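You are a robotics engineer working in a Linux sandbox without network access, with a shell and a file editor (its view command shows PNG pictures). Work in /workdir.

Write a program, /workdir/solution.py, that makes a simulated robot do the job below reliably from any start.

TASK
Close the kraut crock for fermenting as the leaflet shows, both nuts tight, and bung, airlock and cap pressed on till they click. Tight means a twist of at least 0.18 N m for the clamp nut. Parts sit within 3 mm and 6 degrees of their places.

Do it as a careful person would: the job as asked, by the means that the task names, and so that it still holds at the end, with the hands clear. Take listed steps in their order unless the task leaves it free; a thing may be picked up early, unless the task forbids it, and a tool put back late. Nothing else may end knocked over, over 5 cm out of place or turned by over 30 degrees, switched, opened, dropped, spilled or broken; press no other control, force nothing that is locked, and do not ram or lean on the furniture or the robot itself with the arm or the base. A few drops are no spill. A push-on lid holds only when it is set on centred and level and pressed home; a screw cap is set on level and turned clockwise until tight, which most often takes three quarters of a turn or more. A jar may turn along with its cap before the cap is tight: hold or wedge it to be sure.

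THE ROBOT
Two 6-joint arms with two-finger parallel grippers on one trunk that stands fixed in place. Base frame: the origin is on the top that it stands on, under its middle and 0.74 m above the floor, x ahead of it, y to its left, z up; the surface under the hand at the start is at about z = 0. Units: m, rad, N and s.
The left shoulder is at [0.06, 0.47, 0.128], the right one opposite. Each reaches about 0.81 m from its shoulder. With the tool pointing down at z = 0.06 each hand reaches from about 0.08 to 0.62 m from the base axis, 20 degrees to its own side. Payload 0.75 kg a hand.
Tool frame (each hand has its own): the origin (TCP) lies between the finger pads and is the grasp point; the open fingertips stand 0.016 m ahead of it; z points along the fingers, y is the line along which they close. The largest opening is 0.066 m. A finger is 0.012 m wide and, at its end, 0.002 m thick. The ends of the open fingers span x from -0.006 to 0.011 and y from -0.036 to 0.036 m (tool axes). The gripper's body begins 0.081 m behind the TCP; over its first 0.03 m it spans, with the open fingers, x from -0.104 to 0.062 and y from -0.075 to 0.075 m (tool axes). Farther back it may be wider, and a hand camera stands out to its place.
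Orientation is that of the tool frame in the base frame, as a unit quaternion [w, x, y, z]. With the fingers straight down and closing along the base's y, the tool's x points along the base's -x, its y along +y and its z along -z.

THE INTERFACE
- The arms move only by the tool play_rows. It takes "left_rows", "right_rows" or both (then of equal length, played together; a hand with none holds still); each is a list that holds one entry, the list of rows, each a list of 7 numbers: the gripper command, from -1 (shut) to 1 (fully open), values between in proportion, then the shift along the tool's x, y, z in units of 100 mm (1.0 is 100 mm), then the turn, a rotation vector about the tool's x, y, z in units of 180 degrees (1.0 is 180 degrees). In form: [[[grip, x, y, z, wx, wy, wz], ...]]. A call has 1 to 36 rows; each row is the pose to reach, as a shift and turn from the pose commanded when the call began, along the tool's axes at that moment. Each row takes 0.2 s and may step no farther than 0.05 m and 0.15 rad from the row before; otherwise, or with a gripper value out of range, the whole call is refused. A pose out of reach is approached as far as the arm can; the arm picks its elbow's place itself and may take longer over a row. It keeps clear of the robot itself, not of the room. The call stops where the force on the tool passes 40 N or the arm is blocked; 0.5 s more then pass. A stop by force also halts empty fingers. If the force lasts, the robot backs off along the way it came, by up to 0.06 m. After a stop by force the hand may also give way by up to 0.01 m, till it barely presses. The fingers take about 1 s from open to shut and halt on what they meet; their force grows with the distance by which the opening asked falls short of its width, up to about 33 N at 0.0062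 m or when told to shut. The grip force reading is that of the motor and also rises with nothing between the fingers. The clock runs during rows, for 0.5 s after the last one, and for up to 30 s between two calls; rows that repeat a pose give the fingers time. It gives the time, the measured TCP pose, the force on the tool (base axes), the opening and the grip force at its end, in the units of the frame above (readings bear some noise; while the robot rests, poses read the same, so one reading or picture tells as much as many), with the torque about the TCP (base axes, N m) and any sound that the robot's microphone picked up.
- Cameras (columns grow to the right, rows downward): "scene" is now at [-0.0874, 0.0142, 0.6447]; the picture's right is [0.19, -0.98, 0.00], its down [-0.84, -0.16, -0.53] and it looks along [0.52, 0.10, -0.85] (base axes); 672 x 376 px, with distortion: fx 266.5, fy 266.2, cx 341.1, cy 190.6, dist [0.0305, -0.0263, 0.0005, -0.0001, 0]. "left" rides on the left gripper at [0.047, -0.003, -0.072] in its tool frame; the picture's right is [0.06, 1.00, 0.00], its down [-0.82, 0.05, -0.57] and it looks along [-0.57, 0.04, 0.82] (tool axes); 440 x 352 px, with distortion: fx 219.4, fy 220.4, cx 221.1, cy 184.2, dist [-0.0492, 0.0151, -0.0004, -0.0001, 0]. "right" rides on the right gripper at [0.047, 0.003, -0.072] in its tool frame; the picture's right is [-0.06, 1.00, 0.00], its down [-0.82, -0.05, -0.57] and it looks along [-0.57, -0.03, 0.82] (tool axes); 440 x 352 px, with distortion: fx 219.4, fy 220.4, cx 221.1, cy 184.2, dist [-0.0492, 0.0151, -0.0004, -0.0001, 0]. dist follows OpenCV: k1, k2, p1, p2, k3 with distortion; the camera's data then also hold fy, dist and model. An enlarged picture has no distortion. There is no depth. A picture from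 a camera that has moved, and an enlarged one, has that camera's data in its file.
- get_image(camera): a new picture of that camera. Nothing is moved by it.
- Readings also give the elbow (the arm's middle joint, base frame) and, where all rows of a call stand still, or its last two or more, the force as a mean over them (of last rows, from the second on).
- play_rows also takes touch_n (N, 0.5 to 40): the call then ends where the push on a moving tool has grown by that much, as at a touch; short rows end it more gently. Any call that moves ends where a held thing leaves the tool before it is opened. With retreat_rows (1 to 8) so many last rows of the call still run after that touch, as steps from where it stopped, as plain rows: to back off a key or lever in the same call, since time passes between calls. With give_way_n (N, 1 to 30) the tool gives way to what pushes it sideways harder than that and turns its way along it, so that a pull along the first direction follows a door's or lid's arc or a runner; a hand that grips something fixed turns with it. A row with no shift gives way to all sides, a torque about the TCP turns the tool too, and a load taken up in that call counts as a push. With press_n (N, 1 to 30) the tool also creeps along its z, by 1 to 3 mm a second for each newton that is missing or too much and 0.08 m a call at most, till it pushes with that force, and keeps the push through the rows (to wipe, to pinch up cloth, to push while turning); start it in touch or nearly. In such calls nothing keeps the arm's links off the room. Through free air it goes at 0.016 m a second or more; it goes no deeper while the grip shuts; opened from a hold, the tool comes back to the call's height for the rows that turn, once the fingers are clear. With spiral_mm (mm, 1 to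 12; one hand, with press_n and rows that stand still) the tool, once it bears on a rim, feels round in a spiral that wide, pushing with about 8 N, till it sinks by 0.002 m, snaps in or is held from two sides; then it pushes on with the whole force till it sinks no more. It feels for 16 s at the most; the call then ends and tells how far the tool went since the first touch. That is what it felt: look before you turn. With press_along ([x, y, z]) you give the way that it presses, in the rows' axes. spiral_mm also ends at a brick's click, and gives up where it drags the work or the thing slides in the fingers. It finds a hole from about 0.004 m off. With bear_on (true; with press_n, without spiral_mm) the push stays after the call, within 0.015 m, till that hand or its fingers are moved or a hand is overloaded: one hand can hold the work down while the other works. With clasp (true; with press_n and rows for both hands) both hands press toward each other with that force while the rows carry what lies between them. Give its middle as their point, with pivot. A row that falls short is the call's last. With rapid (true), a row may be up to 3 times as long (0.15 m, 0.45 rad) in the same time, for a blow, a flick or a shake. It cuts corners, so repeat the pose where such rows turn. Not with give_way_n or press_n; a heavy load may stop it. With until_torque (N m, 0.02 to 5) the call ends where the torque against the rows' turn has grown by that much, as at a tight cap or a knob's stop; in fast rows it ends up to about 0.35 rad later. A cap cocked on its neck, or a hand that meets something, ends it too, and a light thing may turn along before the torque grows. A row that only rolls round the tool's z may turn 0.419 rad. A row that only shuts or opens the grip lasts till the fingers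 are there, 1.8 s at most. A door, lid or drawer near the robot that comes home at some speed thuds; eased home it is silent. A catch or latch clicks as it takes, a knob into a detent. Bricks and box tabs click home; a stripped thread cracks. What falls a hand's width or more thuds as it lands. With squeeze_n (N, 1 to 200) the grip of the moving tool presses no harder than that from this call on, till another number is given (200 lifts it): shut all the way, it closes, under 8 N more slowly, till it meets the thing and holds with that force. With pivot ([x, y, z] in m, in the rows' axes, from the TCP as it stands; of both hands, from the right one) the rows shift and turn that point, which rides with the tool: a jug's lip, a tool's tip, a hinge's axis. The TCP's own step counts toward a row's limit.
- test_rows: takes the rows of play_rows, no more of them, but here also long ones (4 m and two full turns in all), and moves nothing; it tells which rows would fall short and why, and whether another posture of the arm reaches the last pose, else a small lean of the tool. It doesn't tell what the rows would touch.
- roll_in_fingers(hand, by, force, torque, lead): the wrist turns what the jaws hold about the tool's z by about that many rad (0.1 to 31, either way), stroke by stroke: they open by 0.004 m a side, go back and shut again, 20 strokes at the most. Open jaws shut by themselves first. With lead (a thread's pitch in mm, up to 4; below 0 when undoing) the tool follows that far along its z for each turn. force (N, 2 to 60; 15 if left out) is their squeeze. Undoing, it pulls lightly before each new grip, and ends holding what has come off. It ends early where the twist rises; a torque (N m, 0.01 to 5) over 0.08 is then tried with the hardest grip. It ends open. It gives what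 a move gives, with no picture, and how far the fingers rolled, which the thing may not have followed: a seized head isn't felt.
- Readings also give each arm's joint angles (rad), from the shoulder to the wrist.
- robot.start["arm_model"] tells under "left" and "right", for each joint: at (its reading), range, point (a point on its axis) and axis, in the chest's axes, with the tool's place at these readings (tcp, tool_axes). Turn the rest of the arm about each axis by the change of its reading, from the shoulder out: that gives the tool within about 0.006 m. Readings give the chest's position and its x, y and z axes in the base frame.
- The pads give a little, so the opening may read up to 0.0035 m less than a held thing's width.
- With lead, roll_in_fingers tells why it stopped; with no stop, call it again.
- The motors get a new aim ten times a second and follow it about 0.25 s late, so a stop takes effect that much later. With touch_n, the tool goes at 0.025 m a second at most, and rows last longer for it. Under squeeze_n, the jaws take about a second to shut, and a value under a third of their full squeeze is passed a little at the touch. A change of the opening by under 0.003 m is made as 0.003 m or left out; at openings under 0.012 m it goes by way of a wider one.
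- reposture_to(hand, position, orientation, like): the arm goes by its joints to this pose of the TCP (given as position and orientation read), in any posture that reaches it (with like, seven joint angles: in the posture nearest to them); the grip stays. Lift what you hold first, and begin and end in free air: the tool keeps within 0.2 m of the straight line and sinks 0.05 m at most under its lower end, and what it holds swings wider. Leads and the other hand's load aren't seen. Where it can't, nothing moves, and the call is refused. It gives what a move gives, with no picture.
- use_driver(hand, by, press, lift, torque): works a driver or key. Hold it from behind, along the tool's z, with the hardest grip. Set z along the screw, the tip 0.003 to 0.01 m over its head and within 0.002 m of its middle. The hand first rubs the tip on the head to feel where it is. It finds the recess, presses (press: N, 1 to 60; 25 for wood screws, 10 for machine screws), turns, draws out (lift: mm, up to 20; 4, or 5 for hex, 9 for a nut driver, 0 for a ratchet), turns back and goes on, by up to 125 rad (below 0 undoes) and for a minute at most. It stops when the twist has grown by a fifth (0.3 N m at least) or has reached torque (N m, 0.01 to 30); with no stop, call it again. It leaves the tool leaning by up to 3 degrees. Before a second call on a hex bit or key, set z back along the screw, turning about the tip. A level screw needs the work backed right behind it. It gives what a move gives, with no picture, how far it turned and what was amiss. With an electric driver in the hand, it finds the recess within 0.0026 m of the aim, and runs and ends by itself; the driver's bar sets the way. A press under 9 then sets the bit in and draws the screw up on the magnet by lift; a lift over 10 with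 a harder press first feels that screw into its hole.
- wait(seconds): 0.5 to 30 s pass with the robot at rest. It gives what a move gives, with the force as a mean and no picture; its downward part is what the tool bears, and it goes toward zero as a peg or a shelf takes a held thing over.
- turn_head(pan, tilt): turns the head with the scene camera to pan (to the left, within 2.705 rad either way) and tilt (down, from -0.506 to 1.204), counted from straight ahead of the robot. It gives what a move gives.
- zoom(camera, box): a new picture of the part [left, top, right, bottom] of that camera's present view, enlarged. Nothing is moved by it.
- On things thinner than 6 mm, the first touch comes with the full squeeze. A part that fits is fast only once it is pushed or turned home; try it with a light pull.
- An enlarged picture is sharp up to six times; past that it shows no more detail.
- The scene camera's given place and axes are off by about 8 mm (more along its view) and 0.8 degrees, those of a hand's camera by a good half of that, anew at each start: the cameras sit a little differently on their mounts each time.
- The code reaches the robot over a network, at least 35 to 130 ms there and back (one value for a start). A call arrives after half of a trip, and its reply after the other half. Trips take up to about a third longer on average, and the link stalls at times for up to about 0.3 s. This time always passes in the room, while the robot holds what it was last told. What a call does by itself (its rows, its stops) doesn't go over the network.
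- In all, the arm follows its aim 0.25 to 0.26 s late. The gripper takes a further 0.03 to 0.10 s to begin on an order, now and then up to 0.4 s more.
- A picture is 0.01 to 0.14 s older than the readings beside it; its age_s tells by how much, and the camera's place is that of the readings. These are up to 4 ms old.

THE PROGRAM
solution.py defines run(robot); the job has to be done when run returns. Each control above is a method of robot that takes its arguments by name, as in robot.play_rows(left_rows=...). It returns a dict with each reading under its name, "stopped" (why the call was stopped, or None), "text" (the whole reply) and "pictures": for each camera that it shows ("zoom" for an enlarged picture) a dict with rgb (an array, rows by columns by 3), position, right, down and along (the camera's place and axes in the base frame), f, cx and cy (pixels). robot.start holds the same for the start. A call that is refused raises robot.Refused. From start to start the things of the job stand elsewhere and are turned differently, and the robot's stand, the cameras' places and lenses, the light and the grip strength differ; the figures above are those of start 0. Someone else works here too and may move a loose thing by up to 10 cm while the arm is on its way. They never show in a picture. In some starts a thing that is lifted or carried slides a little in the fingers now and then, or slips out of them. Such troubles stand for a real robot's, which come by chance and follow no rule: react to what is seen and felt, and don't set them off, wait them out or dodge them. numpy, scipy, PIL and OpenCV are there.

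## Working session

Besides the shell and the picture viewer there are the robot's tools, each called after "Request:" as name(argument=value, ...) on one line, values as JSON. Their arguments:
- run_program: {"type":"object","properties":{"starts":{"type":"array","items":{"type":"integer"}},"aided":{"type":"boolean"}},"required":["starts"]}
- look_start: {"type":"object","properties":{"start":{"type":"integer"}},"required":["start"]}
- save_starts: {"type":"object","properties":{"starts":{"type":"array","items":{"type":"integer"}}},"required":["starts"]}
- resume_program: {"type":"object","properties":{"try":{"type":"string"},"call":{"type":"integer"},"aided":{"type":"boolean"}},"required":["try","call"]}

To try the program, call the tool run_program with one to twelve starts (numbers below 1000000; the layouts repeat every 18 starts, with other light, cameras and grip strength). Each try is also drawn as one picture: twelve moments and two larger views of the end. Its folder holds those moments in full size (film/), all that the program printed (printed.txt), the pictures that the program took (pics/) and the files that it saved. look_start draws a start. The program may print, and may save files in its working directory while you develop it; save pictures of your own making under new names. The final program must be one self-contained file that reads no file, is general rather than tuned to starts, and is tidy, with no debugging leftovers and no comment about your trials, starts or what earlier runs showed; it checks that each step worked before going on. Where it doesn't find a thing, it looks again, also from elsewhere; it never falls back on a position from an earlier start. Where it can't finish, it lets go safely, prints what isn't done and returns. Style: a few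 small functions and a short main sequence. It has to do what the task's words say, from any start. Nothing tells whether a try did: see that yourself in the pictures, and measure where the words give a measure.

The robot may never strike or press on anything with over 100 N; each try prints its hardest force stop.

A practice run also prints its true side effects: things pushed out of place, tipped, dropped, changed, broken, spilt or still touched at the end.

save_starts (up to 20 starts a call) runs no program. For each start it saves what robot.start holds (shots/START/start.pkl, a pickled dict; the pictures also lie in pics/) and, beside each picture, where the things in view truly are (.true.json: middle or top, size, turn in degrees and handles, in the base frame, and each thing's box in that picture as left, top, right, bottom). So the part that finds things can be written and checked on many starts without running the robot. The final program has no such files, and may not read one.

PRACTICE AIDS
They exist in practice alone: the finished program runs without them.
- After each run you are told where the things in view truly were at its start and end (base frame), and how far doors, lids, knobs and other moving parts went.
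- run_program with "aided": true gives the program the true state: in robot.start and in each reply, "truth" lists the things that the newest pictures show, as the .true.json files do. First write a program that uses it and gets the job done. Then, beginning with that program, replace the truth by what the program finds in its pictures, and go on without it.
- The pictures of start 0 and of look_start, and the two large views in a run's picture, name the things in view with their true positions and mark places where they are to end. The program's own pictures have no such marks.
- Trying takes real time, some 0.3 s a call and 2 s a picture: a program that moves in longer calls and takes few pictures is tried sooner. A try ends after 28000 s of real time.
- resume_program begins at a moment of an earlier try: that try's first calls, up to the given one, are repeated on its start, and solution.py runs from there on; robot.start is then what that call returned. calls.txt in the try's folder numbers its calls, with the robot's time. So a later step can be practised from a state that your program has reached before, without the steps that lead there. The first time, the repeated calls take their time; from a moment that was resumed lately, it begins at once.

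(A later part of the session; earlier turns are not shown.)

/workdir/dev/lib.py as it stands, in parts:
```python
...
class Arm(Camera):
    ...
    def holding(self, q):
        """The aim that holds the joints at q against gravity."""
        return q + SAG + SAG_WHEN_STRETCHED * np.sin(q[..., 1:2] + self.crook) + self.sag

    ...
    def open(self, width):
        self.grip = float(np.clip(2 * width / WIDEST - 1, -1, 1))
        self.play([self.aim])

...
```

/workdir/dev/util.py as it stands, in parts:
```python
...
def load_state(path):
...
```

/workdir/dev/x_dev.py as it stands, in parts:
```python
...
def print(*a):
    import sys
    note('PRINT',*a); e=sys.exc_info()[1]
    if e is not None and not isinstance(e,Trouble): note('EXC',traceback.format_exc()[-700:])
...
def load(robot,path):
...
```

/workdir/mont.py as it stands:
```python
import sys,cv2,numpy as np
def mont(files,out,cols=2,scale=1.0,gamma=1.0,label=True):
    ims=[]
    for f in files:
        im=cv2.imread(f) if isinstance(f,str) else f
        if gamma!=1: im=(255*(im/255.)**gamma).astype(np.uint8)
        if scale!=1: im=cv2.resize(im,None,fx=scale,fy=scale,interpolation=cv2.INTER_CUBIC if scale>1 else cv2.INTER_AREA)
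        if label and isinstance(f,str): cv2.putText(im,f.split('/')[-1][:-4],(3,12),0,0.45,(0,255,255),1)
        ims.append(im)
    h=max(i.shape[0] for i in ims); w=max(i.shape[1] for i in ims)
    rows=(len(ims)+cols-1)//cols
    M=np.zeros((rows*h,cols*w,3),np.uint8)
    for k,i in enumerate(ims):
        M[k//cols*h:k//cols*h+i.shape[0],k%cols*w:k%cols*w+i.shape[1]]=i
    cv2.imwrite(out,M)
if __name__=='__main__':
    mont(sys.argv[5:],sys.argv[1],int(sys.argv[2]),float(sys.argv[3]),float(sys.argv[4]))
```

```bash
cd /workdir && cat src/a_geometry.py src/b_shapes.py src/c_vision.py
```

```text
"""Closes a kraut crock: grid, stones, seal, lid, nuts, bung, airlock cup, bell and cap.

Parts are found by colour and measured by fitting their outlines to the pictures. Each arm is
calibrated against them, and each part is lined up with its seat by sight before it goes down.
Poses are 4 x 4 matrices in the base frame; shapes are given in mm.
"""
import contextlib
import copy
import functools
import itertools
import re
from dataclasses import dataclass

import cv2
import numpy as np
from scipy.optimize import least_squares
from scipy.spatial.transform import Rotation

MM = 0.001
DEG = np.pi / 180


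class Trouble(Exception):
    """A step did not work out."""


# ---------------------------------------------------------------- poses

def frame(shift=(0, 0, 0), turn=(0, 0, 0)):
    shift, turn = np.broadcast_arrays(np.array(shift, float), np.array(turn, float))
    pose = np.tile(np.eye(4), (shift.size // 3, 1, 1))
    pose[:, :3, :3] = Rotation.from_rotvec(turn.reshape(-1, 3).copy()).as_matrix()
    pose[:, :3, 3] = shift.reshape(-1, 3)
    return pose.reshape(*shift.shape[:-1], 4, 4)


def spin(axis, angle):
    return frame(turn=np.multiply.outer(angle, np.eye(3)['xyz'.index(axis)]))


def up(height):
    return frame(np.multiply.outer(height, (0, 0, 1)))


def nudge(x):
    return frame(x[..., :3], x[..., 3:6])


def nudge_about(point, x):
    return frame(point) @ nudge(x) @ frame(-point)


def twist(pose):
    turn = Rotation.from_matrix(pose[..., :3, :3].reshape(-1, 3, 3)).as_rotvec()
    return np.concatenate([pose[..., :3, 3], turn.reshape(*pose.shape[:-2], 3)], -1)


def inv(pose):
    return np.linalg.inv(pose)


def apply(pose, points):
    return points @ pose[:3, :3].T + pose[:3, 3]


def norm(v):
    return np.linalg.norm(v, axis=-1)


def unit(v):
    return v / np.maximum(norm(v), 1e-12)[..., None]


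def spread(shift, turn):
    """Six standard deviations, from mm and degrees."""
    return np.r_[np.ones(3) * shift * MM, np.ones(3) * turn * DEG]


def tilt(pose):
    return np.arccos(np.clip(pose[..., 2, 2], -1, 1))


# ---------------------------------------------------------------- shapes

def divide(points, step, scale=1):
    points = np.array(points, float)
    runs = [np.linspace(a, b, max(1, int(norm((b - a) * scale) / step + 0.99)), endpoint=False)
            for a, b in zip(points, points[1:])]
    return np.vstack(runs + [points[-1:]])


def lathe(profile, at=(0, 0)):
    r, z = divide(profile, 6 if np.max(profile) > 60 else 4).T
    a = np.linspace(0, 2 * np.pi, 24 if r.max() < 5 else 56 if r.max() < 30 else 96, endpoint=False)
    return np.dstack([at[0] + np.outer(r, np.cos(a)), at[1] + np.outer(r, np.sin(a)), np.outer(z, a * 0 + 1)])


def loft(low, high, step=5):
    """A solid between two outlines of (x, y, z) corners."""
    corners = np.hstack([low, high])
    ring = divide([*corners, corners[0]], step * 1.4)[:-1]
    low, high = ring[:, :3], ring[:, 3:]
    levels = [low * 0 + low.mean(0), low, high, high * 0 + high.mean(0)]
    runs = [np.linspace(a, b, int(norm(b - a).mean() / step) + 1, endpoint=False) for a, b in zip(levels, levels[1:])]
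    return np.vstack(runs + [levels[-1:]])


def prism(outline, z0, z1, step=5):
    return loft(*[[(x, y, z) for x, y in outline] for z in (z0, z1)], step)


def oblong(x0, x1, y0, y1, z):
    return np.array([(x0, y0, z), (x1, y0, z), (x1, y1, z), (x0, y1, z)], float)


def block(x0, x1, y, z0, z1, step=5):
    return loft(oblong(x0, x1, -y, y, z0), oblong(x0, x1, -y, y, z1), step)


def arc(radius, chord):
    a = np.linspace(np.arcsin(chord / radius), np.pi - np.arcsin(chord / radius), 40)
    return radius * np.c_[np.cos(a), np.sin(a)]


def bore(radius, z, x):
    return lathe([(radius + 0.4, z + 0.01), (radius, z), (radius, z - 4)], (x, 0))


class Shape:
    """A mesh of quads, with the edges that may show as outline or crease."""

    def __init__(self, *skins, creases=True):
        faces, edges = [], []
        for skin in skins:
            v = skin * MM
            w = np.roll(v, -1, 1)
            quads = np.stack([v[:-1], w[:-1], w[1:], v[1:]], 2)
            n = unit(np.cross(quads[:, :, 2] - quads[:, :, 0], quads[:, :, 3] - quads[:, :, 1]))
            faces.append(np.concatenate([quads, n[:, :, None]], 2).reshape(-1, 5, 3))
            edges.append(np.stack([v[1:-1], w[1:-1], n[:-1], n[1:]], 2).reshape(-1, 4, 3))
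            edges.append(np.stack([v[:-1], v[1:], np.roll(n, 1, 1), n], 2).reshape(-1, 4, 3))
        faces, edges = np.vstack(faces), np.vstack(edges)
        edges = edges[(edges[:, 2] * edges[:, 3]).sum(1) < 0.99999]
        self.quads, self.normals = faces[:, :4], faces[:, 4]
        self.points, self.along, self.sides = edges[:, :2].mean(1), edges[:, 1] - edges[:, 0], edges[:, 2:]
        self.sharp = ((edges[:, 2] * edges[:, 3]).sum(1) < 0.3) & creases
        corners = faces[:, 0]
        self.cloud = corners[np.unique(np.round(corners / 0.005), axis=0, return_index=True)[1]]
        self.middle = (corners.min(0) + corners.max(0)) / 2
        self.radius = norm(corners - self.middle).max()
        self.area = np.cross(faces[:, 2] - faces[:, 0], faces[:, 3] - faces[:, 1])[:, 2].clip(0).sum() / 2

    def edges_within(self, radius):
        inner, kept = copy.copy(self), norm(self.points[:, :2]) < radius * MM
        inner.points, inner.along, inner.sides, inner.sharp = (a[kept] for a in (self.points, self.along, self.sides, self.sharp))
        return inner


STUD = 80
SHAPES = {
    'crock': Shape(
        lathe([(49, 0), (59, 5.5), (63.5, 18), (64.5, 98), (65.8, 106), (67.8, 110), (67.8, 113), (67.2, 114.4), (65.7, 115),
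               (57.6, 115), (56.8, 115.8), (56.8, 119.1), (56.1, 119.8), (54.7, 119.8), (54, 119.1), (54, 73.5), (0, 73.5)]),
        block(60, 92.7, 13.7, 102, 113.6), block(-92.7, -60, 13.7, 102, 113.6),
        *[lathe([(2.9, 113.6), (2.9, 148.1), (2.3, 148.7), (0, 148.7)], (x, 0)) for x in (STUD, -STUD)]),
    'holder': Shape(block(-60, 60, 25, 0, 23.3), bore(10.6, 23.3, -30), bore(5.6, 23.3, 30)),
    'leaflet': Shape(loft(*[[(x, -98, 4), (x, 53, 4), (x, 53, 265)] for x in (-210, 210)], 10)),
    'grid': Shape(lathe([(0, 0), (51, 0), (51, 3.8), (7, 3.8), (7, 36), (6.4, 37.4), (5, 38), (0, 38)])),
    'stone': Shape(prism(arc(49.8, 9.3), 0, 14.4),
                   lathe([(7.7, 14.4), (7.7, 28.3), (7.1, 29.7), (5.7, 30.3), (0, 30.3)], (0, 27.9))),
    'seal': Shape(lathe([(57.8, 4), (57.8, 0.7), (58.5, 0), (65.9, 0), (66.6, 0.7), (66.6, 7.2), (65.9, 7.9), (58.5, 7.9),
                         (57.8, 7.2), (57.8, 4)])),
    'lid': Shape(prism([(94, 17), *arc(69, 17), (-94, 17), (-94, -17), *-arc(69, 17), (94, -17)], 0, 11.4),
                 lathe([(21.8, 11.4), (21.8, 25), (10, 25), (10, 11.4)]), bore(3.7, 11.4, STUD), bore(3.7, 11.4, -STUD)),
    'nut': Shape(lathe([(3.1, 5), (3.1, 0), (7, 0), (7, 4), (13.4, 4), (14, 4.6), (14, 14.4), (13.4, 15), (3.1, 15), (3.1, 10)])),
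    'bung': Shape(lathe([(0, 0), (8.6, 0), (9.5, 12.2), (15, 12.2), (15, 22.4), (14.2, 23.2), (4.7, 23.2), (4.7, 18)])),
    'cup': Shape(lathe([(0, 0), (4, 0), (4.95, 2), (4.95, 19.2), (15.5, 19.2), (16.5, 20.2), (16.5, 59), (13.8, 59),
                        (13.8, 22)]), lathe([(16.4, 36.95), (16.55, 36.95), (16.55, 38.45), (16.4, 38.45)])),
    'bell': Shape(lathe([(0, 0), (10.75, 0), (10.75, 28.2), (9.75, 29.2), (0, 29.2)])),
    'cap': Shape(lathe([(0, 0), (19.85, 0), (19.85, 10.3), (18.85, 11.3), (0, 11.3)])),
}

# Deep in the crock, a stone's round edge can't be told from the foot of the wall.
SUNK_STONE = SHAPES['stone'].edges_within(46)
DRUM = Shape(lathe([(0, -150), (71, -150), (71, -8), (0, -8)]))
ARM_BASE = Shape(lathe([(0, 0), (125, 0), (125, 14), (75, 14), (75, 100), (50, 160), (0, 160)]))
POST = Shape(lathe([(0, 0), (45, 0), (45, 10), (0, 10)]), loft(oblong(-25, 25, -25, 25, 0), oblong(-90, -45, -22, 22, 480), 9))
HAND = Shape(block(-30, 30, 75, -110, -70, 16), block(36, 62, 16, -110, -63, 12), block(-115, -30, 28, -135, -82, 16),
             block(-40, 40, 40, -240, -110, 22))


def finger(back):
    """The finger on the +y side, from its tip to `back` along the tool's z."""
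    tip = np.array([(-1.75, 0, 16), (8.16, 0, 16), (8.16, 1.6, 16), (-1.75, 1.6, 16)])
    knuckle = np.array([(-11, 1.6, -20), (14, 1.6, -20), (15.5, 17, -20), (-6, 12, -20)])
    skin = loft(tip + (knuckle - tip) * (16 - back) / 36, tip, 2 if back > -30 else 8)
    return [Shape(s, creases=False) for s in (skin, skin[:, ::-1] * (1, -1, 1))]


FINGER_TIPS, FINGERS = finger(-20), finger(-60)


def fingers(shapes, tool, opening):
    return [(shape, tool @ frame((0, side * opening / 2, 0))) for shape, side in zip(shapes, (1, -1))]


# ---------------------------------------------------------------- fitting shapes to pictures

def camera_pose(shot):
    axes = Rotation.from_matrix(np.array([shot['right'], shot['down'], shot['along']]).T)
    return frame(shot['position'], axes.as_rotvec())


class Picture:
    def __init__(self, shot, pose):
        self.pose, self.rgb = pose, shot['rgb']
        self.f, self.centre = shot['f'], np.array([shot['cx'], shot['cy']])
        self.size = np.array(self.rgb.shape[1::-1])
        lab = cv2.cvtColor(self.rgb.astype(np.float32) / 255, cv2.COLOR_RGB2Lab)
        self.lab = cv2.GaussianBlur(lab, (0, 0), 0.6) * np.float32([1, 1.5, 1.5])
        self.screen, self.tints = np.full(self.rgb.shape[:2], 9, np.float32), None

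    def pixels(self, pose, points):
        seen = apply(inv(self.pose) @ pose, points)
        return self.centre + self.f * seen[..., :2] / np.maximum(seen[..., 2:], 0.005), seen[..., 2]

    def on_level(self, pixels, height):
        rays = np.concatenate([(pixels - self.centre) / self.f, np.ones_like(pixels[..., :1])], -1) @ self.pose[:3, :3].T
        return self.pose[:3, 3] + rays * (height - self.pose[2, 3]) / np.minimum(rays[..., 2:], -0.01)

    def depths(self, bodies):
        """Depth map of (shape, pose) pairs."""
        depth, outlines, ranges = np.full_like(self.screen, 9), [np.zeros((0, 4, 2))], [[]]
        for shape, pose in bodies:
            eye = (inv(pose) @ self.pose)[:3, 3]
            uv, z = self.pixels(pose, shape.quads[(shape.normals * (eye - shape.quads[:, 0])).sum(1) > 0])
            shown = (z.min(1) > 0.005) & (uv.max(1) > 0).all(1) & (uv.min(1) < self.size).all(1)
            outlines.append(uv[shown])
            ranges.append(z[shown].mean(1))
        outlines, ranges = np.rint(np.vstack(outlines) * 8).astype(np.int32), np.concatenate(ranges)
        for i in np.argsort(-ranges):
            cv2.fillConvexPoly(depth, outlines[i], ranges[i], 8, 3)
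        return depth

    def hide_behind(self, bodies, margin=4):
        self.screen = np.minimum(self.screen, cv2.erode(self.depths(bodies), np.ones((2 * margin + 1,) * 2)))

    def with_hidden(self, bodies):
        """A copy in which what lies behind the bodies is left out."""
        picture = copy.copy(self)
        picture.hide_behind(bodies, 2)
        return picture

    def visible(self, shape, pose, depth):
        """Indices of the shape's edges that should show."""
        front = (shape.sides * ((inv(pose) @ self.pose)[:3, 3] - shape.points)[:, None]).sum(2) > 0
        uv, z = self.pixels(pose, shape.points)
        edge = (front[:, 0] != front[:, 1]) | (shape.sharp & front.all(1))
        i = np.flatnonzero(edge & (z > 0.01) & (uv > 4).all(1) & (uv < self.size - 5).all(1))
        u, v = np.rint(uv[i]).astype(int).T
        return i[z[i] < np.minimum(cv2.dilate(depth, np.ones((3, 3))), self.screen)[v, u] + 0.004]

    def edges(self, shape, pose, i):
        """Middles, directions and weights (by length) of edges in the picture."""
        uv = self.pixels(pose, shape.points[i])[0]
        along = (self.pixels(pose, shape.points[i] + shape.along[i] / 10)[0] - uv) * 10
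        return uv, unit(along), np.minimum(norm(along) / 5, 2)

    def match(self, shape, pose, i, reach):
        """For each edge: the best step in the picture within reach pixels, its normal, weight and strength."""
        uv, along, length = self.edges(shape, pose, i)
        if not len(i):
            return uv, along, length, length
        across, offsets = along[:, ::-1] * (1, -1), np.arange(-2 * reach - 3, 2 * reach + 4) / 2
        profile = sum(sample(self.lab, (uv + k * along)[:, None] + offsets[:, None] * across[:, None])
                      for k in (-1.5, 0, 1.5)) / 3
        steps = norm(profile[:, 2:] - profile[:, :-2])
        a, b, c, offsets = steps[:, :-2], steps[:, 1:-1], steps[:, 2:], offsets[2:-2]
        peaks = b * (b > a) * (b >= c)
        best = np.arange(len(i)), np.argmax(peaks * np.exp(-(offsets / reach) ** 2), 1)
        offset = offsets[best[1]] + np.clip((a - c) / np.minimum(a - 2 * b + c, -1e-6), -1, 1)[best] / 4
        return uv + offset[:, None] * across, across, length, peaks[best] ** 2 / (peaks[best] ** 2 + 25)


def sample(image, uv):
    return cv2.remap(image, uv.astype(np.float32), None, cv2.INTER_LINEAR, borderMode=cv2.BORDER_REPLICATE)


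@dataclass
class Fit:
    x: np.ndarray
    covariance: np.ndarray
    matched: np.ndarray
    expected: np.ndarray

    def quality(self, bodies=slice(None)):
        """Share of the visible edges that were found."""
        return self.matched[bodies].sum() / max(self.expected[bodies].sum(), 10)


def fit(pictures, scene, sigma, reaches=(8, 5, 3, 2, 2), start=None):
    """Finds the x (prior: 0 +- sigma) for which scene(x), one list of (shape, pose) a picture, fits best."""
    x = np.zeros(len(sigma)) if start is None else start
    for reach in reaches:
        found = []
        for picture, bodies in zip(pictures, scene(x)):
            depth = picture.depths(bodies)
            for shape, pose in bodies:
                i = picture.visible(shape, pose, depth)
                found.append((picture, i, *picture.match(shape, pose, i, reach)))

        def misfit(y):
            return np.concatenate([((picture.pixels(pose, shape.points[i])[0] - uv) * across).sum(1)
                                   for (shape, pose), (picture, i, uv, across, *_)
                                   in zip(itertools.chain(*scene(y)), found)])

        length, strength = (np.concatenate([f[k] for f in found]) for k in (4, 5))
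        before = misfit(x)
        slopes = np.stack([(misfit(x + step / 1000) - before) * 1000 for step in np.diag(sigma)], 1)
        after = before
        for scale in np.maximum(0.35, reach / 3 * 0.75 ** np.arange(8)):
            weight = length * strength / (1 + (after / scale) ** 2) ** 2 / (1 + scale ** 2)
            covariance = inv(slopes.T @ (weight[:, None] * slopes) + np.eye(len(x)))
            step = -covariance @ (slopes.T @ (weight * before) + x / sigma)
            after = before + slopes @ step
        x = x + step * sigma
    body = np.repeat(np.arange(len(found)), [len(f[1]) for f in found])
    matched, expected = (np.bincount(body, length * hit, len(found)) for hit in ((abs(after) < 1) & (strength > 0.2), 1))
    return Fit(x, covariance * np.outer(sigma, sigma), matched, expected)


def search(picture, scenes, reach):
    """Slides each list of (shape, pose) up to reach pixels across the picture; gives the best one's index and shift."""
    step = max(1.0, reach / 14)
    lab = cv2.GaussianBlur(picture.lab, (0, 0), step * 0.7)
    gx, gy = (cv2.Sobel(lab, -1, *d) * step for d in ((1, 0), (0, 1)))
    steps = np.array([norm(gx * np.sin(a) - gy * np.cos(a)) for a in np.arange(12) * np.pi / 12])
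    steps = (steps - np.roll(steps, 6, 0)) / (steps + 30) * (picture.screen > 0.12)
    steps = np.pad(steps, [(0, 0)] + [(int(reach) + 2,) * 2] * 2)
    offsets = np.arange(-reach, reach + 0.1, step)
    shifts, scores = np.stack(np.meshgrid(offsets, offsets), -1).reshape(-1, 1, 2), []
    for bodies in scenes:
        depth = picture.depths(bodies)
        edges = [picture.edges(shape, pose, picture.visible(shape, pose, depth)) for shape, pose in bodies]
        uv, along, length = (np.concatenate(column) for column in zip(*edges))
        some = slice(None, None, len(uv) // 400 + 1)
        u, v = np.rint(uv[some] + shifts + int(reach) + 2).astype(int).transpose(2, 0, 1)
        bins = np.rint(np.arctan2(along[some, 1], along[some, 0]) * 12 / np.pi).astype(int) % 12
        scores.append(steps[bins, v, u] @ length[some] / (length[some].sum() + 10))
    best, shift = np.unravel_index(np.argmax(scores), np.shape(scores))
    return best, shifts[shift, 0]


def measure(picture, scenes, basis, reach, sigma):
    """Fits the likeliest list of (shape, pose) as one body that lies up to reach metres aside.

    It shifts along and turns about the axes of basis. Gives the new poses and the fit's quality.
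    """
    def fitted(bodies, start):
        def scene(x):
            return [[(shape, basis @ nudge(x) @ inv(basis) @ pose) for shape, pose in bodies]]

        result = fit([picture], scene, sigma, (10, 8, 5, 3, 2, 2) if start.any() else (6, 4, 3, 2, 2), start)
        return [pose for _, pose in scene(result.x)[0]], result.quality()

    uv, distance = picture.pixels(basis, np.eye(4, 3, -1) * MM)
    best, shift = search(picture, scenes, reach * picture.f / distance[0])
    slopes = (uv[1:] - uv[0]).T / MM * sigma[:3]
    start = np.r_[sigma[:3] * (shift @ inv(slopes @ slopes.T + np.eye(2)) @ slopes), 0, 0, 0]
    return max(fitted(scenes[0], np.zeros(6)), fitted(scenes[best], start), key=lambda found: found[1])


def measure_one(picture, shape, poses, reach, sigma, basis=None):
    basis = frame(apply(poses[0], shape.middle)) if basis is None else basis
    (pose,), quality = measure(picture, [[(shape, pose)] for pose in poses], basis, reach, sigma)
    return pose, quality


class Camera:
    """Subclasses give lens (a whole picture), viewpoint and shoot(box)."""

    def whole(self):
        return self.shoot([0, 0, *self.lens.size.tolist()])

    def close_up(self, point, radius):
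        x, y, z = apply(inv(self.viewpoint), point)
        z, size = max(z, 0.01), self.lens.size
        height = np.clip(2.4 * self.lens.f * max(radius, 0.04) / z + 8, size[1] / 6, size[1])
        half = size * height / size[1] / 2
        centre = np.clip(self.lens.centre + self.lens.f * np.array([x, y]) / z, half, size - half)
        return self.shoot(np.r_[centre - half, centre + half].round(1).tolist())


class Head(Camera):
    def __init__(self, robot):
        self.robot, self.correction = robot, np.eye(4)
        robot.turn_head(pan=0.0, tilt=1.0)
        shot = robot.get_image(camera='scene')['pictures']['scene']
        self.lens = Picture(shot, camera_pose(shot))

    @property
    def viewpoint(self):
        return self.correction @ self.lens.pose

    def shoot(self, box):
        shot = self.robot.zoom(camera='scene', box=box)['pictures']['zoom']
        return Picture(shot, self.correction @ camera_pose(shot))

    def overview(self):
        return [self.shoot((np.tile(self.lens.size, 2) * (x, y, x + 0.54, y + 0.54)).round().tolist())
                for x in (0.0, 0.46) for y in (0.08, 0.46)]
```

```bash
cd /workdir && cat tmp/s1.py; cat dev/n.sh dev/res.sh dev/sum.sh; grep -n "seal" runs/038_start41/notes.txt | head -60
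```

```text
import sys; sys.path.insert(0,'dev')
from util import *
np.set_printoptions(precision=1)
run,a,b=sys.argv[1],int(sys.argv[2]),int(sys.argv[3])
B=load_state(f'runs/{run}/state_ready.pkl'); d=pickle.load(open(f'runs/{run}/log.pkl','rb')); mv=[m for m in d['moves'] if 'side' in m]
L=[e for e in d['log'] if e['tag']=='sight' and a<=e['call']<=b][1::2]
for e,nx in zip(L,[x['call'] for x in L[1:]]+[b]):
    prev=[m for m in mv if m['call']<e['call']][-1]; after=[m for m in mv if e['call']<m['call']<nx]
    if not after: continue
    arm=[x for x in B.arms if x.side==prev['side']][0]; arm.trim=np.eye(4); arm.trim=after[0]['tool']@inv(arm.tool_at(after[0]['q']))
    ih=inv(arm.tool_at(prev['q']))@e['poses'][0]; C=e['poses'][1]
    print(e['call'],'seen',(inv(C)@e['poses'][0])[:3,3]*1e3,'->',*[(inv(C)@m['tool']@ih)[:3,3]*1e3 for m in after])
#!/bin/bash
awk -F'[][]' -v a=$2 -v b=$3 '$2>=a && $2<=b' runs/$1/notes.txt | sed -E 's/ +/ /g; s/\[ /[/g; s/ \]/]/g; s/w 0.03 //; s/ trim.*//; s/ sight//; s/stopped in row [0-9]+ //' | cut -c1-${4:-135}
#!/bin/bash
# res.sh 034_start1 statetag FROM TO : build for resuming; prints the call number
cd /workdir; echo "FROM,TO='$3','$4'
def run(robot): dev_run(robot,job,'/workdir/runs/$1/state_$2.pkl')" > tmp/x_r.py
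python3 build.py dev/x_dev.py dev/x_t.py tmp/x_r.py $5; grep "saved $2 " runs/$1/notes.txt
#!/bin/bash
# sum.sh run starts... : troubles only
r=$1; shift
for s in "$@"; do echo "=== $s"; grep -E 'PRINT|STOP|EXC|SOUND|saved|TEST' runs/${r}_start$s/notes.txt | grep -v 'torque grew' | sed -E 's/ [0-9]+ s cpu [0-9]+//; s/== saved /+/; s/stopped in row [0-9]+ //; s/\(the readings.*//; s/PRINT //; s/SOUND heard: //' | cut -c1-95 | tr '\n' ' '; echo; done
129:[1157] picked seal left cost 4.3 lean 1 w 8.0 [-0.2 -0.4  1.4  0.2 -0.2  0.1]
130:[1187] picked seal right cost 3.6 lean 10 w 7.0 [-1.   0.8 -0.8 -0.4  0.2  0.1]
131:[1191]  sight seal r 0.58 0.77 own 0.74/1.00 [ -0.6  -0.9 139.6] true [ -0.5  -0.9 140. ] 1 mis [ 1.1 20.6  1.5] trim [ 0.   0.6 -0.3]
132:[1194]  sight seal r 0.53 0.79 own 0.63/0.99 [ -2.6  -0.7 132.1] true [ -2.7  -0.8 132. ] 1 mis [ 2.7 13.1  0.3] trim [-0.   0.6 -0.7]
133:[1199]  sight seal r 0.57 0.81 own 0.64/0.99 [ -0.8  -1.3 127.4] true [ -0.9  -1.8 128. ] 0 mis [1.5 8.4 0.4] trim [ 0.2  0.7 -0.8]
134:[1207]  sight seal r 0.62 0.8 own 0.66/0.97 [ -0.3  -1.4 122.6] true [ -0.9  -1.8 123. ] 1 mis [1.4 3.7 1. ] trim [ 0.1  0.8 -1.1]
135:[1210]  sight seal r 0.54 0.83 own 0.76/0.99 [ -1.4  -1.9 131.4] true [ -1.4  -2.6 132. ] 1 mis [ 2.4 12.5  0.7] trim [ 0.1  1.2 -0.9]
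136:[1212]  sight seal r 0.57 0.81 own 0.81/1.00 [ -1.1  -2.1 132. ] true [ -1.4  -2.6 132. ] 1 mis [ 2.3 13.   0.8] trim [ 0.5  1.1 -1. ]
137:[1220]  sight seal r 0.5 0.8 own 0.76/0.98 [ -1.   -1.6 127.1] true [ -1.4  -2.6 127. ] 0 mis [1.9 8.2 0. ] trim [ 0.3  1.  -0.9]
138:[1227]  sight seal r 0.53 0.8 own 0.80/0.99 [ -0.6  -1.9 126.4] true [ -1.4  -2.6 127. ] 0 mis [2.  7.5 0.3] trim [ 0.2  1.1 -0.8]
139:[1236]  sight seal r 0.6 0.8 own 0.74/0.96 [ -0.3  -1.6 122.6] true [ -0.9  -1.8 123. ] 1 mis [1.6 3.7 0.8] trim [ 0.5  0.9 -1.1]
140:[1239]  sight seal r 0.53 0.78 own 0.71/1.00 [ -3.2  -2.2 127.7] true [ -3.6  -2.6 128. ] 1 mis [3.9 8.8 1.2] trim [-0.   1.  -1.3]
141:[1242]  sight seal r 0.57 0.82 own 0.76/0.99 [ -0.3  -3.3 135.4] true [ -1.  -4. 136.] 0 mis [ 3.3 16.4  0.7] trim [ 0.1  1.1 -1. ]
142:[1250]  sight seal r 0.49 0.82 own 0.71/1.00 [ -1.1  -3.  128.4] true [ -1.  -4. 129.] 1 mis [3.2 9.4 0.5] trim [ 0.1  0.9 -1. ]
143:[1257]  sight seal r 0.54 0.81 own 0.77/0.99 [ -0.9  -2.2 124.5] true [ -1.4  -2.6 125. ] 0 mis [2.4 5.6 0.3] trim [ 0.4  1.  -1.1]
144:[1264]  sight seal r 0.59 0.78 own 0.79/0.99 [ -0.4  -1.8 123.2] true [ -1.4  -2.6 124. ] 1 mis [1.8 4.2 0.9] trim [ 0.4  1.2 -1.3]
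145:[1267]  sight seal r 0.48 0.78 own 0.75/1.00 [ -2.7  -3.3 126.5] true [ -3.2  -3.9 127. ] 1 mis [4.3 7.5 0.3] trim [ 0.1  1.  -1.3]
146:[1270]  sight seal r 0.53 0.81 own 0.73/1.00 [ -1.4  -3.7 132.7] true [ -1.5  -4.9 133. ] 0 mis [ 3.9 13.7  0.3] trim [ 0.1  0.8 -1.1]
147:[1278]  sight seal r 0.59 0.8 own 0.71/0.99 [ -0.8  -2.2 125.3] true [ -1.4  -2.6 126. ] 1 mis [2.4 6.4 0.2] trim [ 0.1  1.  -1.1]
148:[1285]  sight seal r 0.51 0.82 own 0.66/0.99 [ -0.6  -2.7 128.1] true [ -0.5  -3.1 128. ] 0 mis [2.7 9.1 0.5] trim [ 0.1  0.8 -1.2]
149:[1293]  sight seal r 0.58 0.79 own 0.64/0.96 [ -0.4  -1.3 123.1] true [ -0.1  -2.2 123. ] 1 mis [1.4 4.1 0.7] trim [ 0.   0.9 -1.4]
150:[1294] PRINT trying again: the seal does not go in
151:[1329] picked seal right cost 3.6 lean 10 w 7.3 [-1.5  0.6 -0.4  0.1  0.4  0.4]
152:[1333]  sight seal r 0.58 0.78 own 0.67/0.98 [ -1.1  -0.8 139.7] true [ -0.9  -1.8 140. ] 1 mis [ 1.4 20.7  1.1] trim [ 0.2  1.  -0.3]
153:[1336]  sight seal r 0.56 0.82 own 0.66/0.99 [ -2.7  -1.  132.6] true [ -3.2  -1.7 133. ] 1 mis [ 2.9 13.7  0.2] trim [-0.2  0.8 -0.5]
154:[1341]  sight seal r 0.51 0.81 own 0.77/0.98 [ -0.6  -2.2 125.1] true [ -0.5  -3.1 125. ] 1 mis [2.3 6.2 1.2] trim [ 0.1  1.  -0.7]
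155:[1346]  sight seal r 0.52 0.83 own 0.69/0.99 [ -1.1  -1.8 127.3] true [ -1.4  -2.6 127. ] 0 mis [2.1 8.4 0.3] trim [ 0.   0.9 -1. ]
156:[1354]  sight seal r 0.55 0.81 own 0.74/0.97 [ -0.2  -1.7 123.3] true [ -0.1  -2.2 124. ] 1 mis [1.8 4.4 0.8] trim [ 0.   1.1 -1. ]
157:[1357]  sight seal r 0.55 0.71 own 0.81/0.73 [ -4.4  -3.5 126.1] true [ -3.2  -3.9 126. ] 1 mis [5.7 7.1 1.5] trim [-1.1  0.  -1. ]
158:[1360]  sight seal r 0.5 0.83 own 0.72/1.00 [  2.   -2.  132.8] true [  1.7  -3.2 133. ] 1 mis [ 2.9 13.9  1.3] trim [ 0.3  1.  -0.9]
159:[1367]  sight seal r 0.56 0.8 own 0.79/0.99 [ -1.4  -2.3 126.7] true [ -1.4  -2.6 127. ] 0 mis [2.7 7.8 0.3] trim [ 0.3  1.1 -0.7]
160:[1374]  sight seal r 0.56 0.79 own 0.72/0.97 [ -1.2  -1.7 126.8] true [ -1.4  -2.6 127. ] 1 mis [2.1 7.8 0.7] trim [ 0.1  1.  -0.5]
161:[1380]  sight seal r 0.58 0.81 own 0.82/0.96 [ -0.3  -1.6 122. ] true [ -0.9  -1.8 122. ] 2 mis [1.6 3.1 1.7] trim [ 0.1  1.  -0.8]
162:[1383]  sight seal r 0.53 0.78 own 0.65/0.96 [ -1.1  -0.9 124.1] true [ -0.9  -1.8 124. ] 2 mis [1.4 5.2 1.7] trim [ 0.   0.8 -1. ]
163:[1386]  sight seal r 0.56 0.78 own 0.80/0.99 [ -1.1  -2.1 131.2] true [ -0.9  -1.8 131. ] 0 mis [ 2.3 12.3  0.2] trim [ 0.3  1.  -0.8]
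164:[1393]  sight seal r 0.53 0.81 own 0.72/0.99 [ -1.7  -1.8 127.9] true [ -1.8  -1.3 128. ] 0 mis [2.5 9.  0.2] trim [ 0.1  0.9 -0.9]
165:[1398]  sight seal r 0.55 0.79 own 0.74/0.99 [ -0.4  -1.8 127.7] true [ -0.1  -2.2 128. ] 1 mis [1.8 8.8 1. ] trim [ 0.   1.1 -0.6]
166:[1404]  sight seal r 0.52 0.8 own 0.74/0.98 [ -1.   -2.4 123.9] true [ -0.9  -1.8 124. ] 0 mis [2.6 5.  0.3] trim [ 0.1  1.  -0.8]
167:[1407]  sight seal r 0.54 0.82 own 0.82/0.99 [ -2.6  -3.3 132.1] true [ -2.8  -3.1 132. ] 1 mis [ 4.2 13.1  0.3] trim [ 0.6  1.1 -0.9]
168:[1410]  sight seal r 0.54 0.82 own 0.69/0.99 [ -1.3  -1.5 128.7] true [ -0.9  -1.8 129. ] 0 mis [2.  9.7 0.4] trim [ 0.4  1.  -0.8]
169:[1416]  sight seal r 0.58 0.81 own 0.78/1.00 [ -0.9  -2.  127.7] true [ -0.9  -1.8 128. ] 1 mis [2.2 8.7 0.7] trim [ 0.   0.8 -0.8]
170:[1424]  sight seal r 0.54 0.8 own 0.66/0.99 [ -0.2  -1.6 127.7] true [  0.4  -1.4 128. ] 1 mis [1.6 8.7 0.7] trim [ 0.   1.  -0.8]
171:[1433]  sight seal r 0.56 0.79 own 0.78/0.97 [ -0.3  -2.3 122.5] true [ -0.1  -2.2 123. ] 1 mis [2.3 3.6 1.3] trim [-0.   1.1 -0.9]
172:[1434] PRINT trying again: the seal does not go in
173:[1471] picked seal right cost 3.6 lean 9 w 7.0 [-0.2  1.   0.8 -0.3  0.2 -0.4]
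174:[1475]  sight seal r 0.54 0.83 own 0.72/0.99 [  0.9  -2.  133. ] true [  1.3  -1.8 133. ] 2 mis [ 2.1 14.   2.2] trim [-0.   0.7 -0.6]
175:[1478]  sight seal r 0.57 0.81 own 0.63/0.99 [ -0.8  -1.5 129.4] true [ -0.5  -0.9 129. ] 0 mis [ 1.7 10.4  0.3] trim [ 0.1  0.9 -0.6]
176:[1485]  sight seal r 0.55 0.8 own 0.70/0.99 [ -0.9  -2.2 130.1] true [ -0.9  -1.8 130. ] 1 mis [ 2.4 11.1  0.8] trim [ 0.2  0.8 -0.7]
177:[1491]  sight seal r 0.52 0.82 own 0.66/0.99 [ -0.8  -1.9 127.4] true [ -0.9  -1.8 127. ] 0 mis [2.  8.4 0.4] trim [-0.1  1.  -0.8]
178:[1499]  sight seal r 0.56 0.7 own 0.78/0.69 [ -1.6  -2.2 122.4] true [ -0.1  -2.2 122. ] 2 mis [2.7 3.4 1.6] trim [-1.   0.4 -1.1]
179:[1502]  sight seal r 0.55 0.81 own 0.75/0.99 [ -2.2  -2.4 125.8] true [ -2.3  -2.2 126. ] 2 mis [3.3 6.9 1.8] trim [ 0.2  1.  -0.8]
180:[1505]  sight seal r 0.51 0.83 own 0.71/1.00 [  1.2  -1.1 130.8] true [  1.8  -0.9 131. ] 0 mis [ 1.7 11.8  0.3] trim [ 0.4  0.9 -1. ]
181:[1509]  sight seal r 0.55 0.79 own 0.67/0.98 [ -1.1  -1.7 126.5] true [ -0.9  -1.8 127. ] 1 mis [2.  7.6 0.3] trim [ 0.2  1.1 -1. ]
182:[1516]  sight seal r 0.56 0.8 own 0.67/0.98 [ -0.9  -1.6 127.3] true [ -0.9  -1.8 128. ] 0 mis [1.9 8.4 0.2] trim [ 0.4  0.9 -1. ]
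183:[1522]  sight seal r 0.57 0.76 own 0.70/0.78 [ -1.1  -2.2 123. ] true [ -0.1  -2.2 123. ] 1 mis [2.5 4.  1.2] trim [-1.1  0.5 -1.2]
184:[1525]  sight seal r 0.53 0.82 own 0.79/1.00 [ -1.3  -4.2 133.5] true [ -1.  -4. 133.] 2 mis [ 4.4 14.5  1.4] trim [ 0.   0.9 -0.9]
185:[1528]  sight seal r 0.55 0.81 own 0.77/0.99 [ -0.3  -2.3 129.9] true [ -0.1  -2.2 130. ] 0 mis [ 2.3 11.   0.7] trim [ 0.1  1.2 -0.7]
186:[1536]  sight seal r 0.58 0.81 own 0.79/0.98 [ -1.2  -1.9 125.5] true [ -0.9  -1.8 126. ] 0 mis [2.2 6.6 0.8] trim [ 0.3  1.2 -0.8]
187:[1544]  sight seal r 0.57 0.81 own 0.78/0.99 [ -0.6  -2.1 128.5] true [ -0.1  -2.2 129. ] 0 mis [2.2 9.5 0.4] trim [ 0.2  1.1 -1. ]
188:[1552]  sight seal r 0.53 0.8 own 0.70/0.97 [  0.1  -2.2 122.5] true [ -0.1  -2.2 123. ] 2 mis [2.2 3.6 1.5] trim [ 0.1  1.  -1.1]
```

```bash
cd /workdir && cat > tmp/s2.py <<'E'
import sys; sys.path.insert(0,'dev')
from util import *
np.set_printoptions(precision=1,suppress=True,linewidth=200)
run,a,b=sys.argv[1],int(sys.argv[2]),int(sys.argv[3])
B=load_state(f'runs/{run}/state_ready.pkl'); d=pickle.load(open(f'runs/{run}/log.pkl','rb')); mv=[m for m in d['moves'] if 'side' in m]
for m in mv:
    if a<=m['call']<=b:
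        arm=[x for x in B.arms if x.side==m['side']][0]; arm.sag=m['sag']
        print(m['call'],m['rows'],'q',(m['q']*1e3).round(),'aim-hold',(m['aim']-arm.holding(m['q']))*1e3,'sag',m['sag']*1e3,'tool',m['tool'][:3,3]*1e3)
E
python3 tmp/s2.py 038_start41 1207 1265; python3 tmp/s1.py 038_start41 1207 1265
```

```text
1208 3 q [  830.   586.   994.  -129.  1459. -2318.] aim-hold [-2.8 -6.6 -5.   1.9  4.5 -4.5] sag [-0.1  3.4 -0.7 -1.2 -1.4 -0.5] tool [447.3 -88.8 144.8]
1213 2 q [  834.   593.   996.  -144.  1448. -2294.] aim-hold [ 6.  13.2  5.6 -3.2 -1.4  6.3] sag [-0.1  3.4 -0.2 -1.2 -2.1 -0.7] tool [450.2 -87.7 141.2]
1214 15 q [  838.   592.  1001.  -143.  1456. -2291.] aim-hold [-0.8  0.9 -9.   0.5  6.7 -0.4] sag [ 1.7  0.9 -0.2 -0.8  0.2  0.5] tool [446.8 -88.  139.9]
1215 15 q [  839.   592.   992.  -141.  1460. -2290.] aim-hold [-1.1  0.   2.5 -2.   0.8 -1.4] sag [ 1.2  0.9 -4.7 -0.7  3.1 -0.7] tool [447.1 -86.7 142.9]
1216 15 q [  836.   591.   993.  -143.  1466. -2291.] aim-hold [ 1.4  1.2  1.7  0.3 -5.1 -0.6] sag [-0.   0.9 -2.7 -0.7  3.2 -1.6] tool [447.5 -89.  143.2]
1217 15 q [  838.   591.  1004.  -144.  1454. -2287.] aim-hold [-0.5 -0.5 -7.7  0.7  4.3 -4.1] sag [ 1.1  0.9 -0.6 -0.8 -0.8 -0.2] tool [446.8 -88.3 139.4]
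1218 15 q [  838.   590.   998.  -142.  1456. -2294.] aim-hold [-0.3  0.9 -2.8 -0.9  3.4  2.8] sag [ 1.1  0.9 -6.1 -0.7  2.8 -0.9] tool [447.2 -87.6 141.7]
1221 15 q [  838.   588.  1012.  -141.  1440. -2295.] aim-hold [-1.1 -4.6 -0.8 -0.1  2.7  2.1] sag [ 1.1  0.9 -6.1 -0.7  2.8 -0.9] tool [446.7 -87.3 138.6]
1222 15 q [  838.   589.   991.  -139.  1461. -2296.] aim-hold [-0.9 -0.5 11.1 -1.8 -9.7  2.7] sag [  0.2   0.9 -11.9  -0.5   9.4  -2.7] tool [446.5 -87.2 144.6]
1223 15 q [  836.   587.  1004.  -139.  1450. -2297.] aim-hold [ 0.2  1.3 -2.2 -1.8  2.4  4.3] sag [-0.9  0.9 -5.6 -0.5  3.6 -2.9] tool [446.7 -87.8 141.6]
1224 15 q [  835.   587.  1005.  -140.  1451. -2298.] aim-hold [ 1.3  0.1 -0.7 -0.6 -0.5  5.4] sag [-1.5  0.9 -5.3 -0.5  2.9 -3.4] tool [447.1 -88.6 141.3]
1225 15 q [  835.   586.  1009.  -139.  1443. -2296.] aim-hold [ 1.2  1.  -4.5 -1.6  6.3  2.7] sag [-1.1  0.9 -5.8 -0.5  2.  -3.1] tool [447.3 -88.  140.7]
1228 15 q [  833.   586.  1015.  -134.  1437. -2295.] aim-hold [ 1.2 -5.7  2.8 -0.8 -0.4  7.5] sag [-1.1  0.9 -5.8 -0.5  2.  -3.1] tool [447.4 -88.  139.1]
1229 15 q [  834.   585.   990.  -135.  1465. -2290.] aim-hold [  0.9   0.7  16.4   0.6 -16.3   1.9] sag [ -0.9   0.9 -10.8  -0.5   7.8  -3.5] tool [447.2 -88.4 147. ]
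1230 15 q [  835.   584.  1020.  -134.  1435. -2291.] aim-hold [ -0.4   0.8 -11.8  -0.4  12.6   2.8] sag [-0.1  0.9 -0.1 -0.7 -3.  -1.3] tool [446.5 -87.7 138.5]
1231 15 q [  835.   583.  1008.  -137.  1447. -2293.] aim-hold [-0.2  1.1  0.9  2.1 -1.3  4.6] sag [-0.8  0.9 -6.2 -0.6  2.9 -2.8] tool [446.9 -88.3 142.5]
1232 15 q [  834.   583.  1009.  -137.  1446. -2293.] aim-hold [ 0.1  0.   2.1  2.1 -2.5  4.9] sag [-0.6  0.9 -4.5 -0.6  0.4 -2.4] tool [447.  -88.4 142.2]
1233 4 q [  834.   588.  1014.  -135.  1435. -2294.] aim-hold [ 0.2 24.2 -2.4  0.8  8.3  5.7] sag [-0.6  0.9 -4.5 -0.6  0.4 -2.4] tool [447.7 -87.3 138.4]
1234 4 q [  835.   594.  1010.  -136.  1440. -2294.] aim-hold [-0.2 24.4  1.5  1.8  3.2  5.5] sag [-0.6  0.9 -4.5 -0.6  0.4 -2.4] tool [447.6 -87.4 136.3]
1237 3 q [  835.   594.   993.  -136.  1470. -2305.] aim-hold [ -3.1  -7.2 -16.2   3.3  11.4   1. ] sag [-0.6  0.9 -4.5 -0.6  0.4 -2.4] tool [446.1 -89.4 141.1]
1240 2 q [  840.   595.   965.  -157.  1490. -2288.] aim-hold [ 4.4 22.  -2.9 -1.7  2.6  0.8] sag [-0.6  0.9 -9.7 -0.6  3.1  0.1] tool [447.3 -88.8 149.3]
1243 2 q [  841.   595.   984.  -147.  1468. -2285.] aim-hold [ 1.5 18.9 11.5  3.  -7.6  4. ] sag [ 0.3  3.  -8.1  0.5  1.4 -1.5] tool [446.6 -86.8 143.6]
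1244 15 q [  840.   594.   992.  -148.  1460. -2284.] aim-hold [-0.3  0.9 -0.5  0.6  4.8 -0.5] sag [-0.1  3.4 -5.4  0.   0.6 -1.5] tool [447.1 -87.2 141.8]
1245 15 q [  840.   593.   997.  -147.  1457. -2284.] aim-hold [-0.4  0.6 -3.2 -0.9  5.5 -0.8] sag [-0.2  3.4 -4.2  0.   2.1 -1.5] tool [446.6 -87.3 140.7]
1246 15 q [  840.   593.   999.  -147.  1458. -2284.] aim-hold [-0.3  0.3 -4.7 -1.1  3.8 -0.7] sag [-0.7  3.4 -5.1  0.1  4.5 -2.1] tool [446.2 -87.8 140. ]
1247 15 q [  839.   595.   987.  -146.  1468. -2286.] aim-hold [ 0.6 -1.6  7.7 -1.3 -6.7  1.7] sag [-1.2  3.4 -7.6  0.2  6.4 -2.9] tool [446.8 -87.8 142.7]
1248 15 q [  838.   594.   988.  -148.  1470. -2288.] aim-hold [ 1.8  1.1  4.2 -0.1 -5.6  2.9] sag [-1.1  3.4 -4.8  0.1  4.1 -2.4] tool [447.1 -88.8 143.2]
1251 15 q [  836.   594.   998.  -141.  1457. -2286.] aim-hold [ 0.2 -6.3  5.3  2.4 -6.3  1.6] sag [-1.1  3.4 -4.8  0.1  4.1 -2.4] tool [446.9 -88.4 139.9]
1252 15 q [  835.   593.   987.  -134.  1471. -2289.] aim-hold [ 1.2  1.   3.6 -3.8 -7.7  3.9] sag [-0.4  3.4 -9.3  0.1  8.  -2.3] tool [445.8 -88.4 143.5]
1253 15 q [  836.   592.   988.  -138.  1463. -2289.] aim-hold [ 0.1  0.6  5.3 -0.3 -1.7  4.2] sag [-0.7  3.4 -6.3  0.1  2.  -2.2] tool [446.9 -87.3 143.9]
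1254 15 q [  835.   591.   995.  -138.  1460. -2288.] aim-hold [ 1.1  0.6 -0.5 -0.4  0.7  2.6] sag [-0.9  3.4 -2.   0.  -0.4 -1.8] tool [446.9 -88.2 142.1]
1255 15 q [  836.   592.  1004.  -139.  1452. -2286.] aim-hold [ 0.3 -0.4 -8.8  1.2  7.6  0.5] sag [-0.4  3.4 -1.7 -0.  -0.9 -1.3] tool [446.6 -88.3 139.1]
1258 15 q [  835.   590.  1011.  -134.  1443. -2286.] aim-hold [-0.6 -5.2 -3.4 -0.3  4.7 -1. ] sag [-0.4  3.4 -1.7 -0.  -0.9 -1.3] tool [446.4 -87.5 137.4]
1259 15 q [  836.   590.   991.  -135.  1465. -2292.] aim-hold [-1.2  0.1  7.   0.7 -6.7  4.6] sag [-0.8  3.4 -9.8  0.1  7.9 -2.8] tool [446.2 -87.5 143.7]
1260 15 q [  836.   590.   991.  -136.  1464. -2288.] aim-hold [-1.   0.4  6.6  2.3 -5.6  0.6] sag [-1.7  3.4 -5.5  0.2  3.2 -3. ] tool [446.6 -87.7 143.8]
1261 15 q [  834.   589.  1001.  -133.  1453. -2290.] aim-hold [ 0.8  0.5 -2.9 -0.6  3.8  3.3] sag [-1.7  3.4 -1.   0.1 -0.7 -2.5] tool [446.8 -88.  140.9]
1262 4 q [  834.   598.   999.  -133.  1455. -2290.] aim-hold [ 1.1 18.1 -0.8 -1.1  2.3  3.3] sag [-1.7  3.4 -1.   0.1 -0.7 -2.5] tool [447.  -87.9 136.7]
1265 3 q [  833.   598.   987.  -135.  1478. -2302.] aim-hold [ -2.   -8.1 -20.2   3.   16.    0.3] sag [-1.7  3.4 -1.   0.1 -0.7 -2.5] tool [446.3 -89.9 140. ]
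1207 seen [  0.2  -1.  117.7] -> [ -1.1  -1.7 126.2]
1212 seen [ -0.4  -2.1 129.1] -> [  2.7  -3.1 125.1] [ -0.6  -1.7 123.2] [  0.4  -0.6 126.6] [ -0.3  -3.  126.5] [ -0.6  -2.1 122.7] [ -0.2  -1.4 125.3]
1220 seen [ -0.7  -1.  123.3] -> [ -0.4  -0.6 120.4] [ -0.5  -0.4 126.4] [ -0.7  -1.  123.4] [ -0.8  -1.9 123. ] [ -0.1  -1.5 122.7]
1227 seen [ -0.6  -2.  122.6] -> [ -0.7  -2.  121.2] [ -0.6  -2.5 129. ] [ -1.2  -1.3 120.6] [ -1.1  -2.1 124.5] [ -1.1  -2.2 124.2] [ -0.   -1.5 120.5] [ -0.3  -1.6 118. ]
1236 seen [  0.2  -1.1 117.6] -> [ -2.5  -1.8 122. ]
1239 seen [ -3.1  -1.5 124.4] -> [ -0.2  -2.9 132.4]
1242 seen [  0.   -2.9 131.4] -> [ -0.1  -0.3 125.9] [  0.2  -0.9 124.2] [ -0.4  -0.7 123. ] [ -1.   -1.  122.2] [ -0.5  -1.3 124.9] [ -0.7  -2.3 125.3]
1250 seen [ -1.1  -2.5 126.1] -> [ -0.8  -2.  123.1] [ -1.8  -1.4 126.8] [ -0.3  -0.9 127.6] [ -0.7  -1.7 125.5] [ -1.1  -1.7 122.4]
1257 seen [ -0.5  -1.7 120.6] -> [ -0.5  -0.8 119.4] [ -0.9  -0.6 125.6] [ -0.4  -1.1 125.7] [ -0.5  -1.3 122.9] [ -0.4  -1.4 118.3]
```

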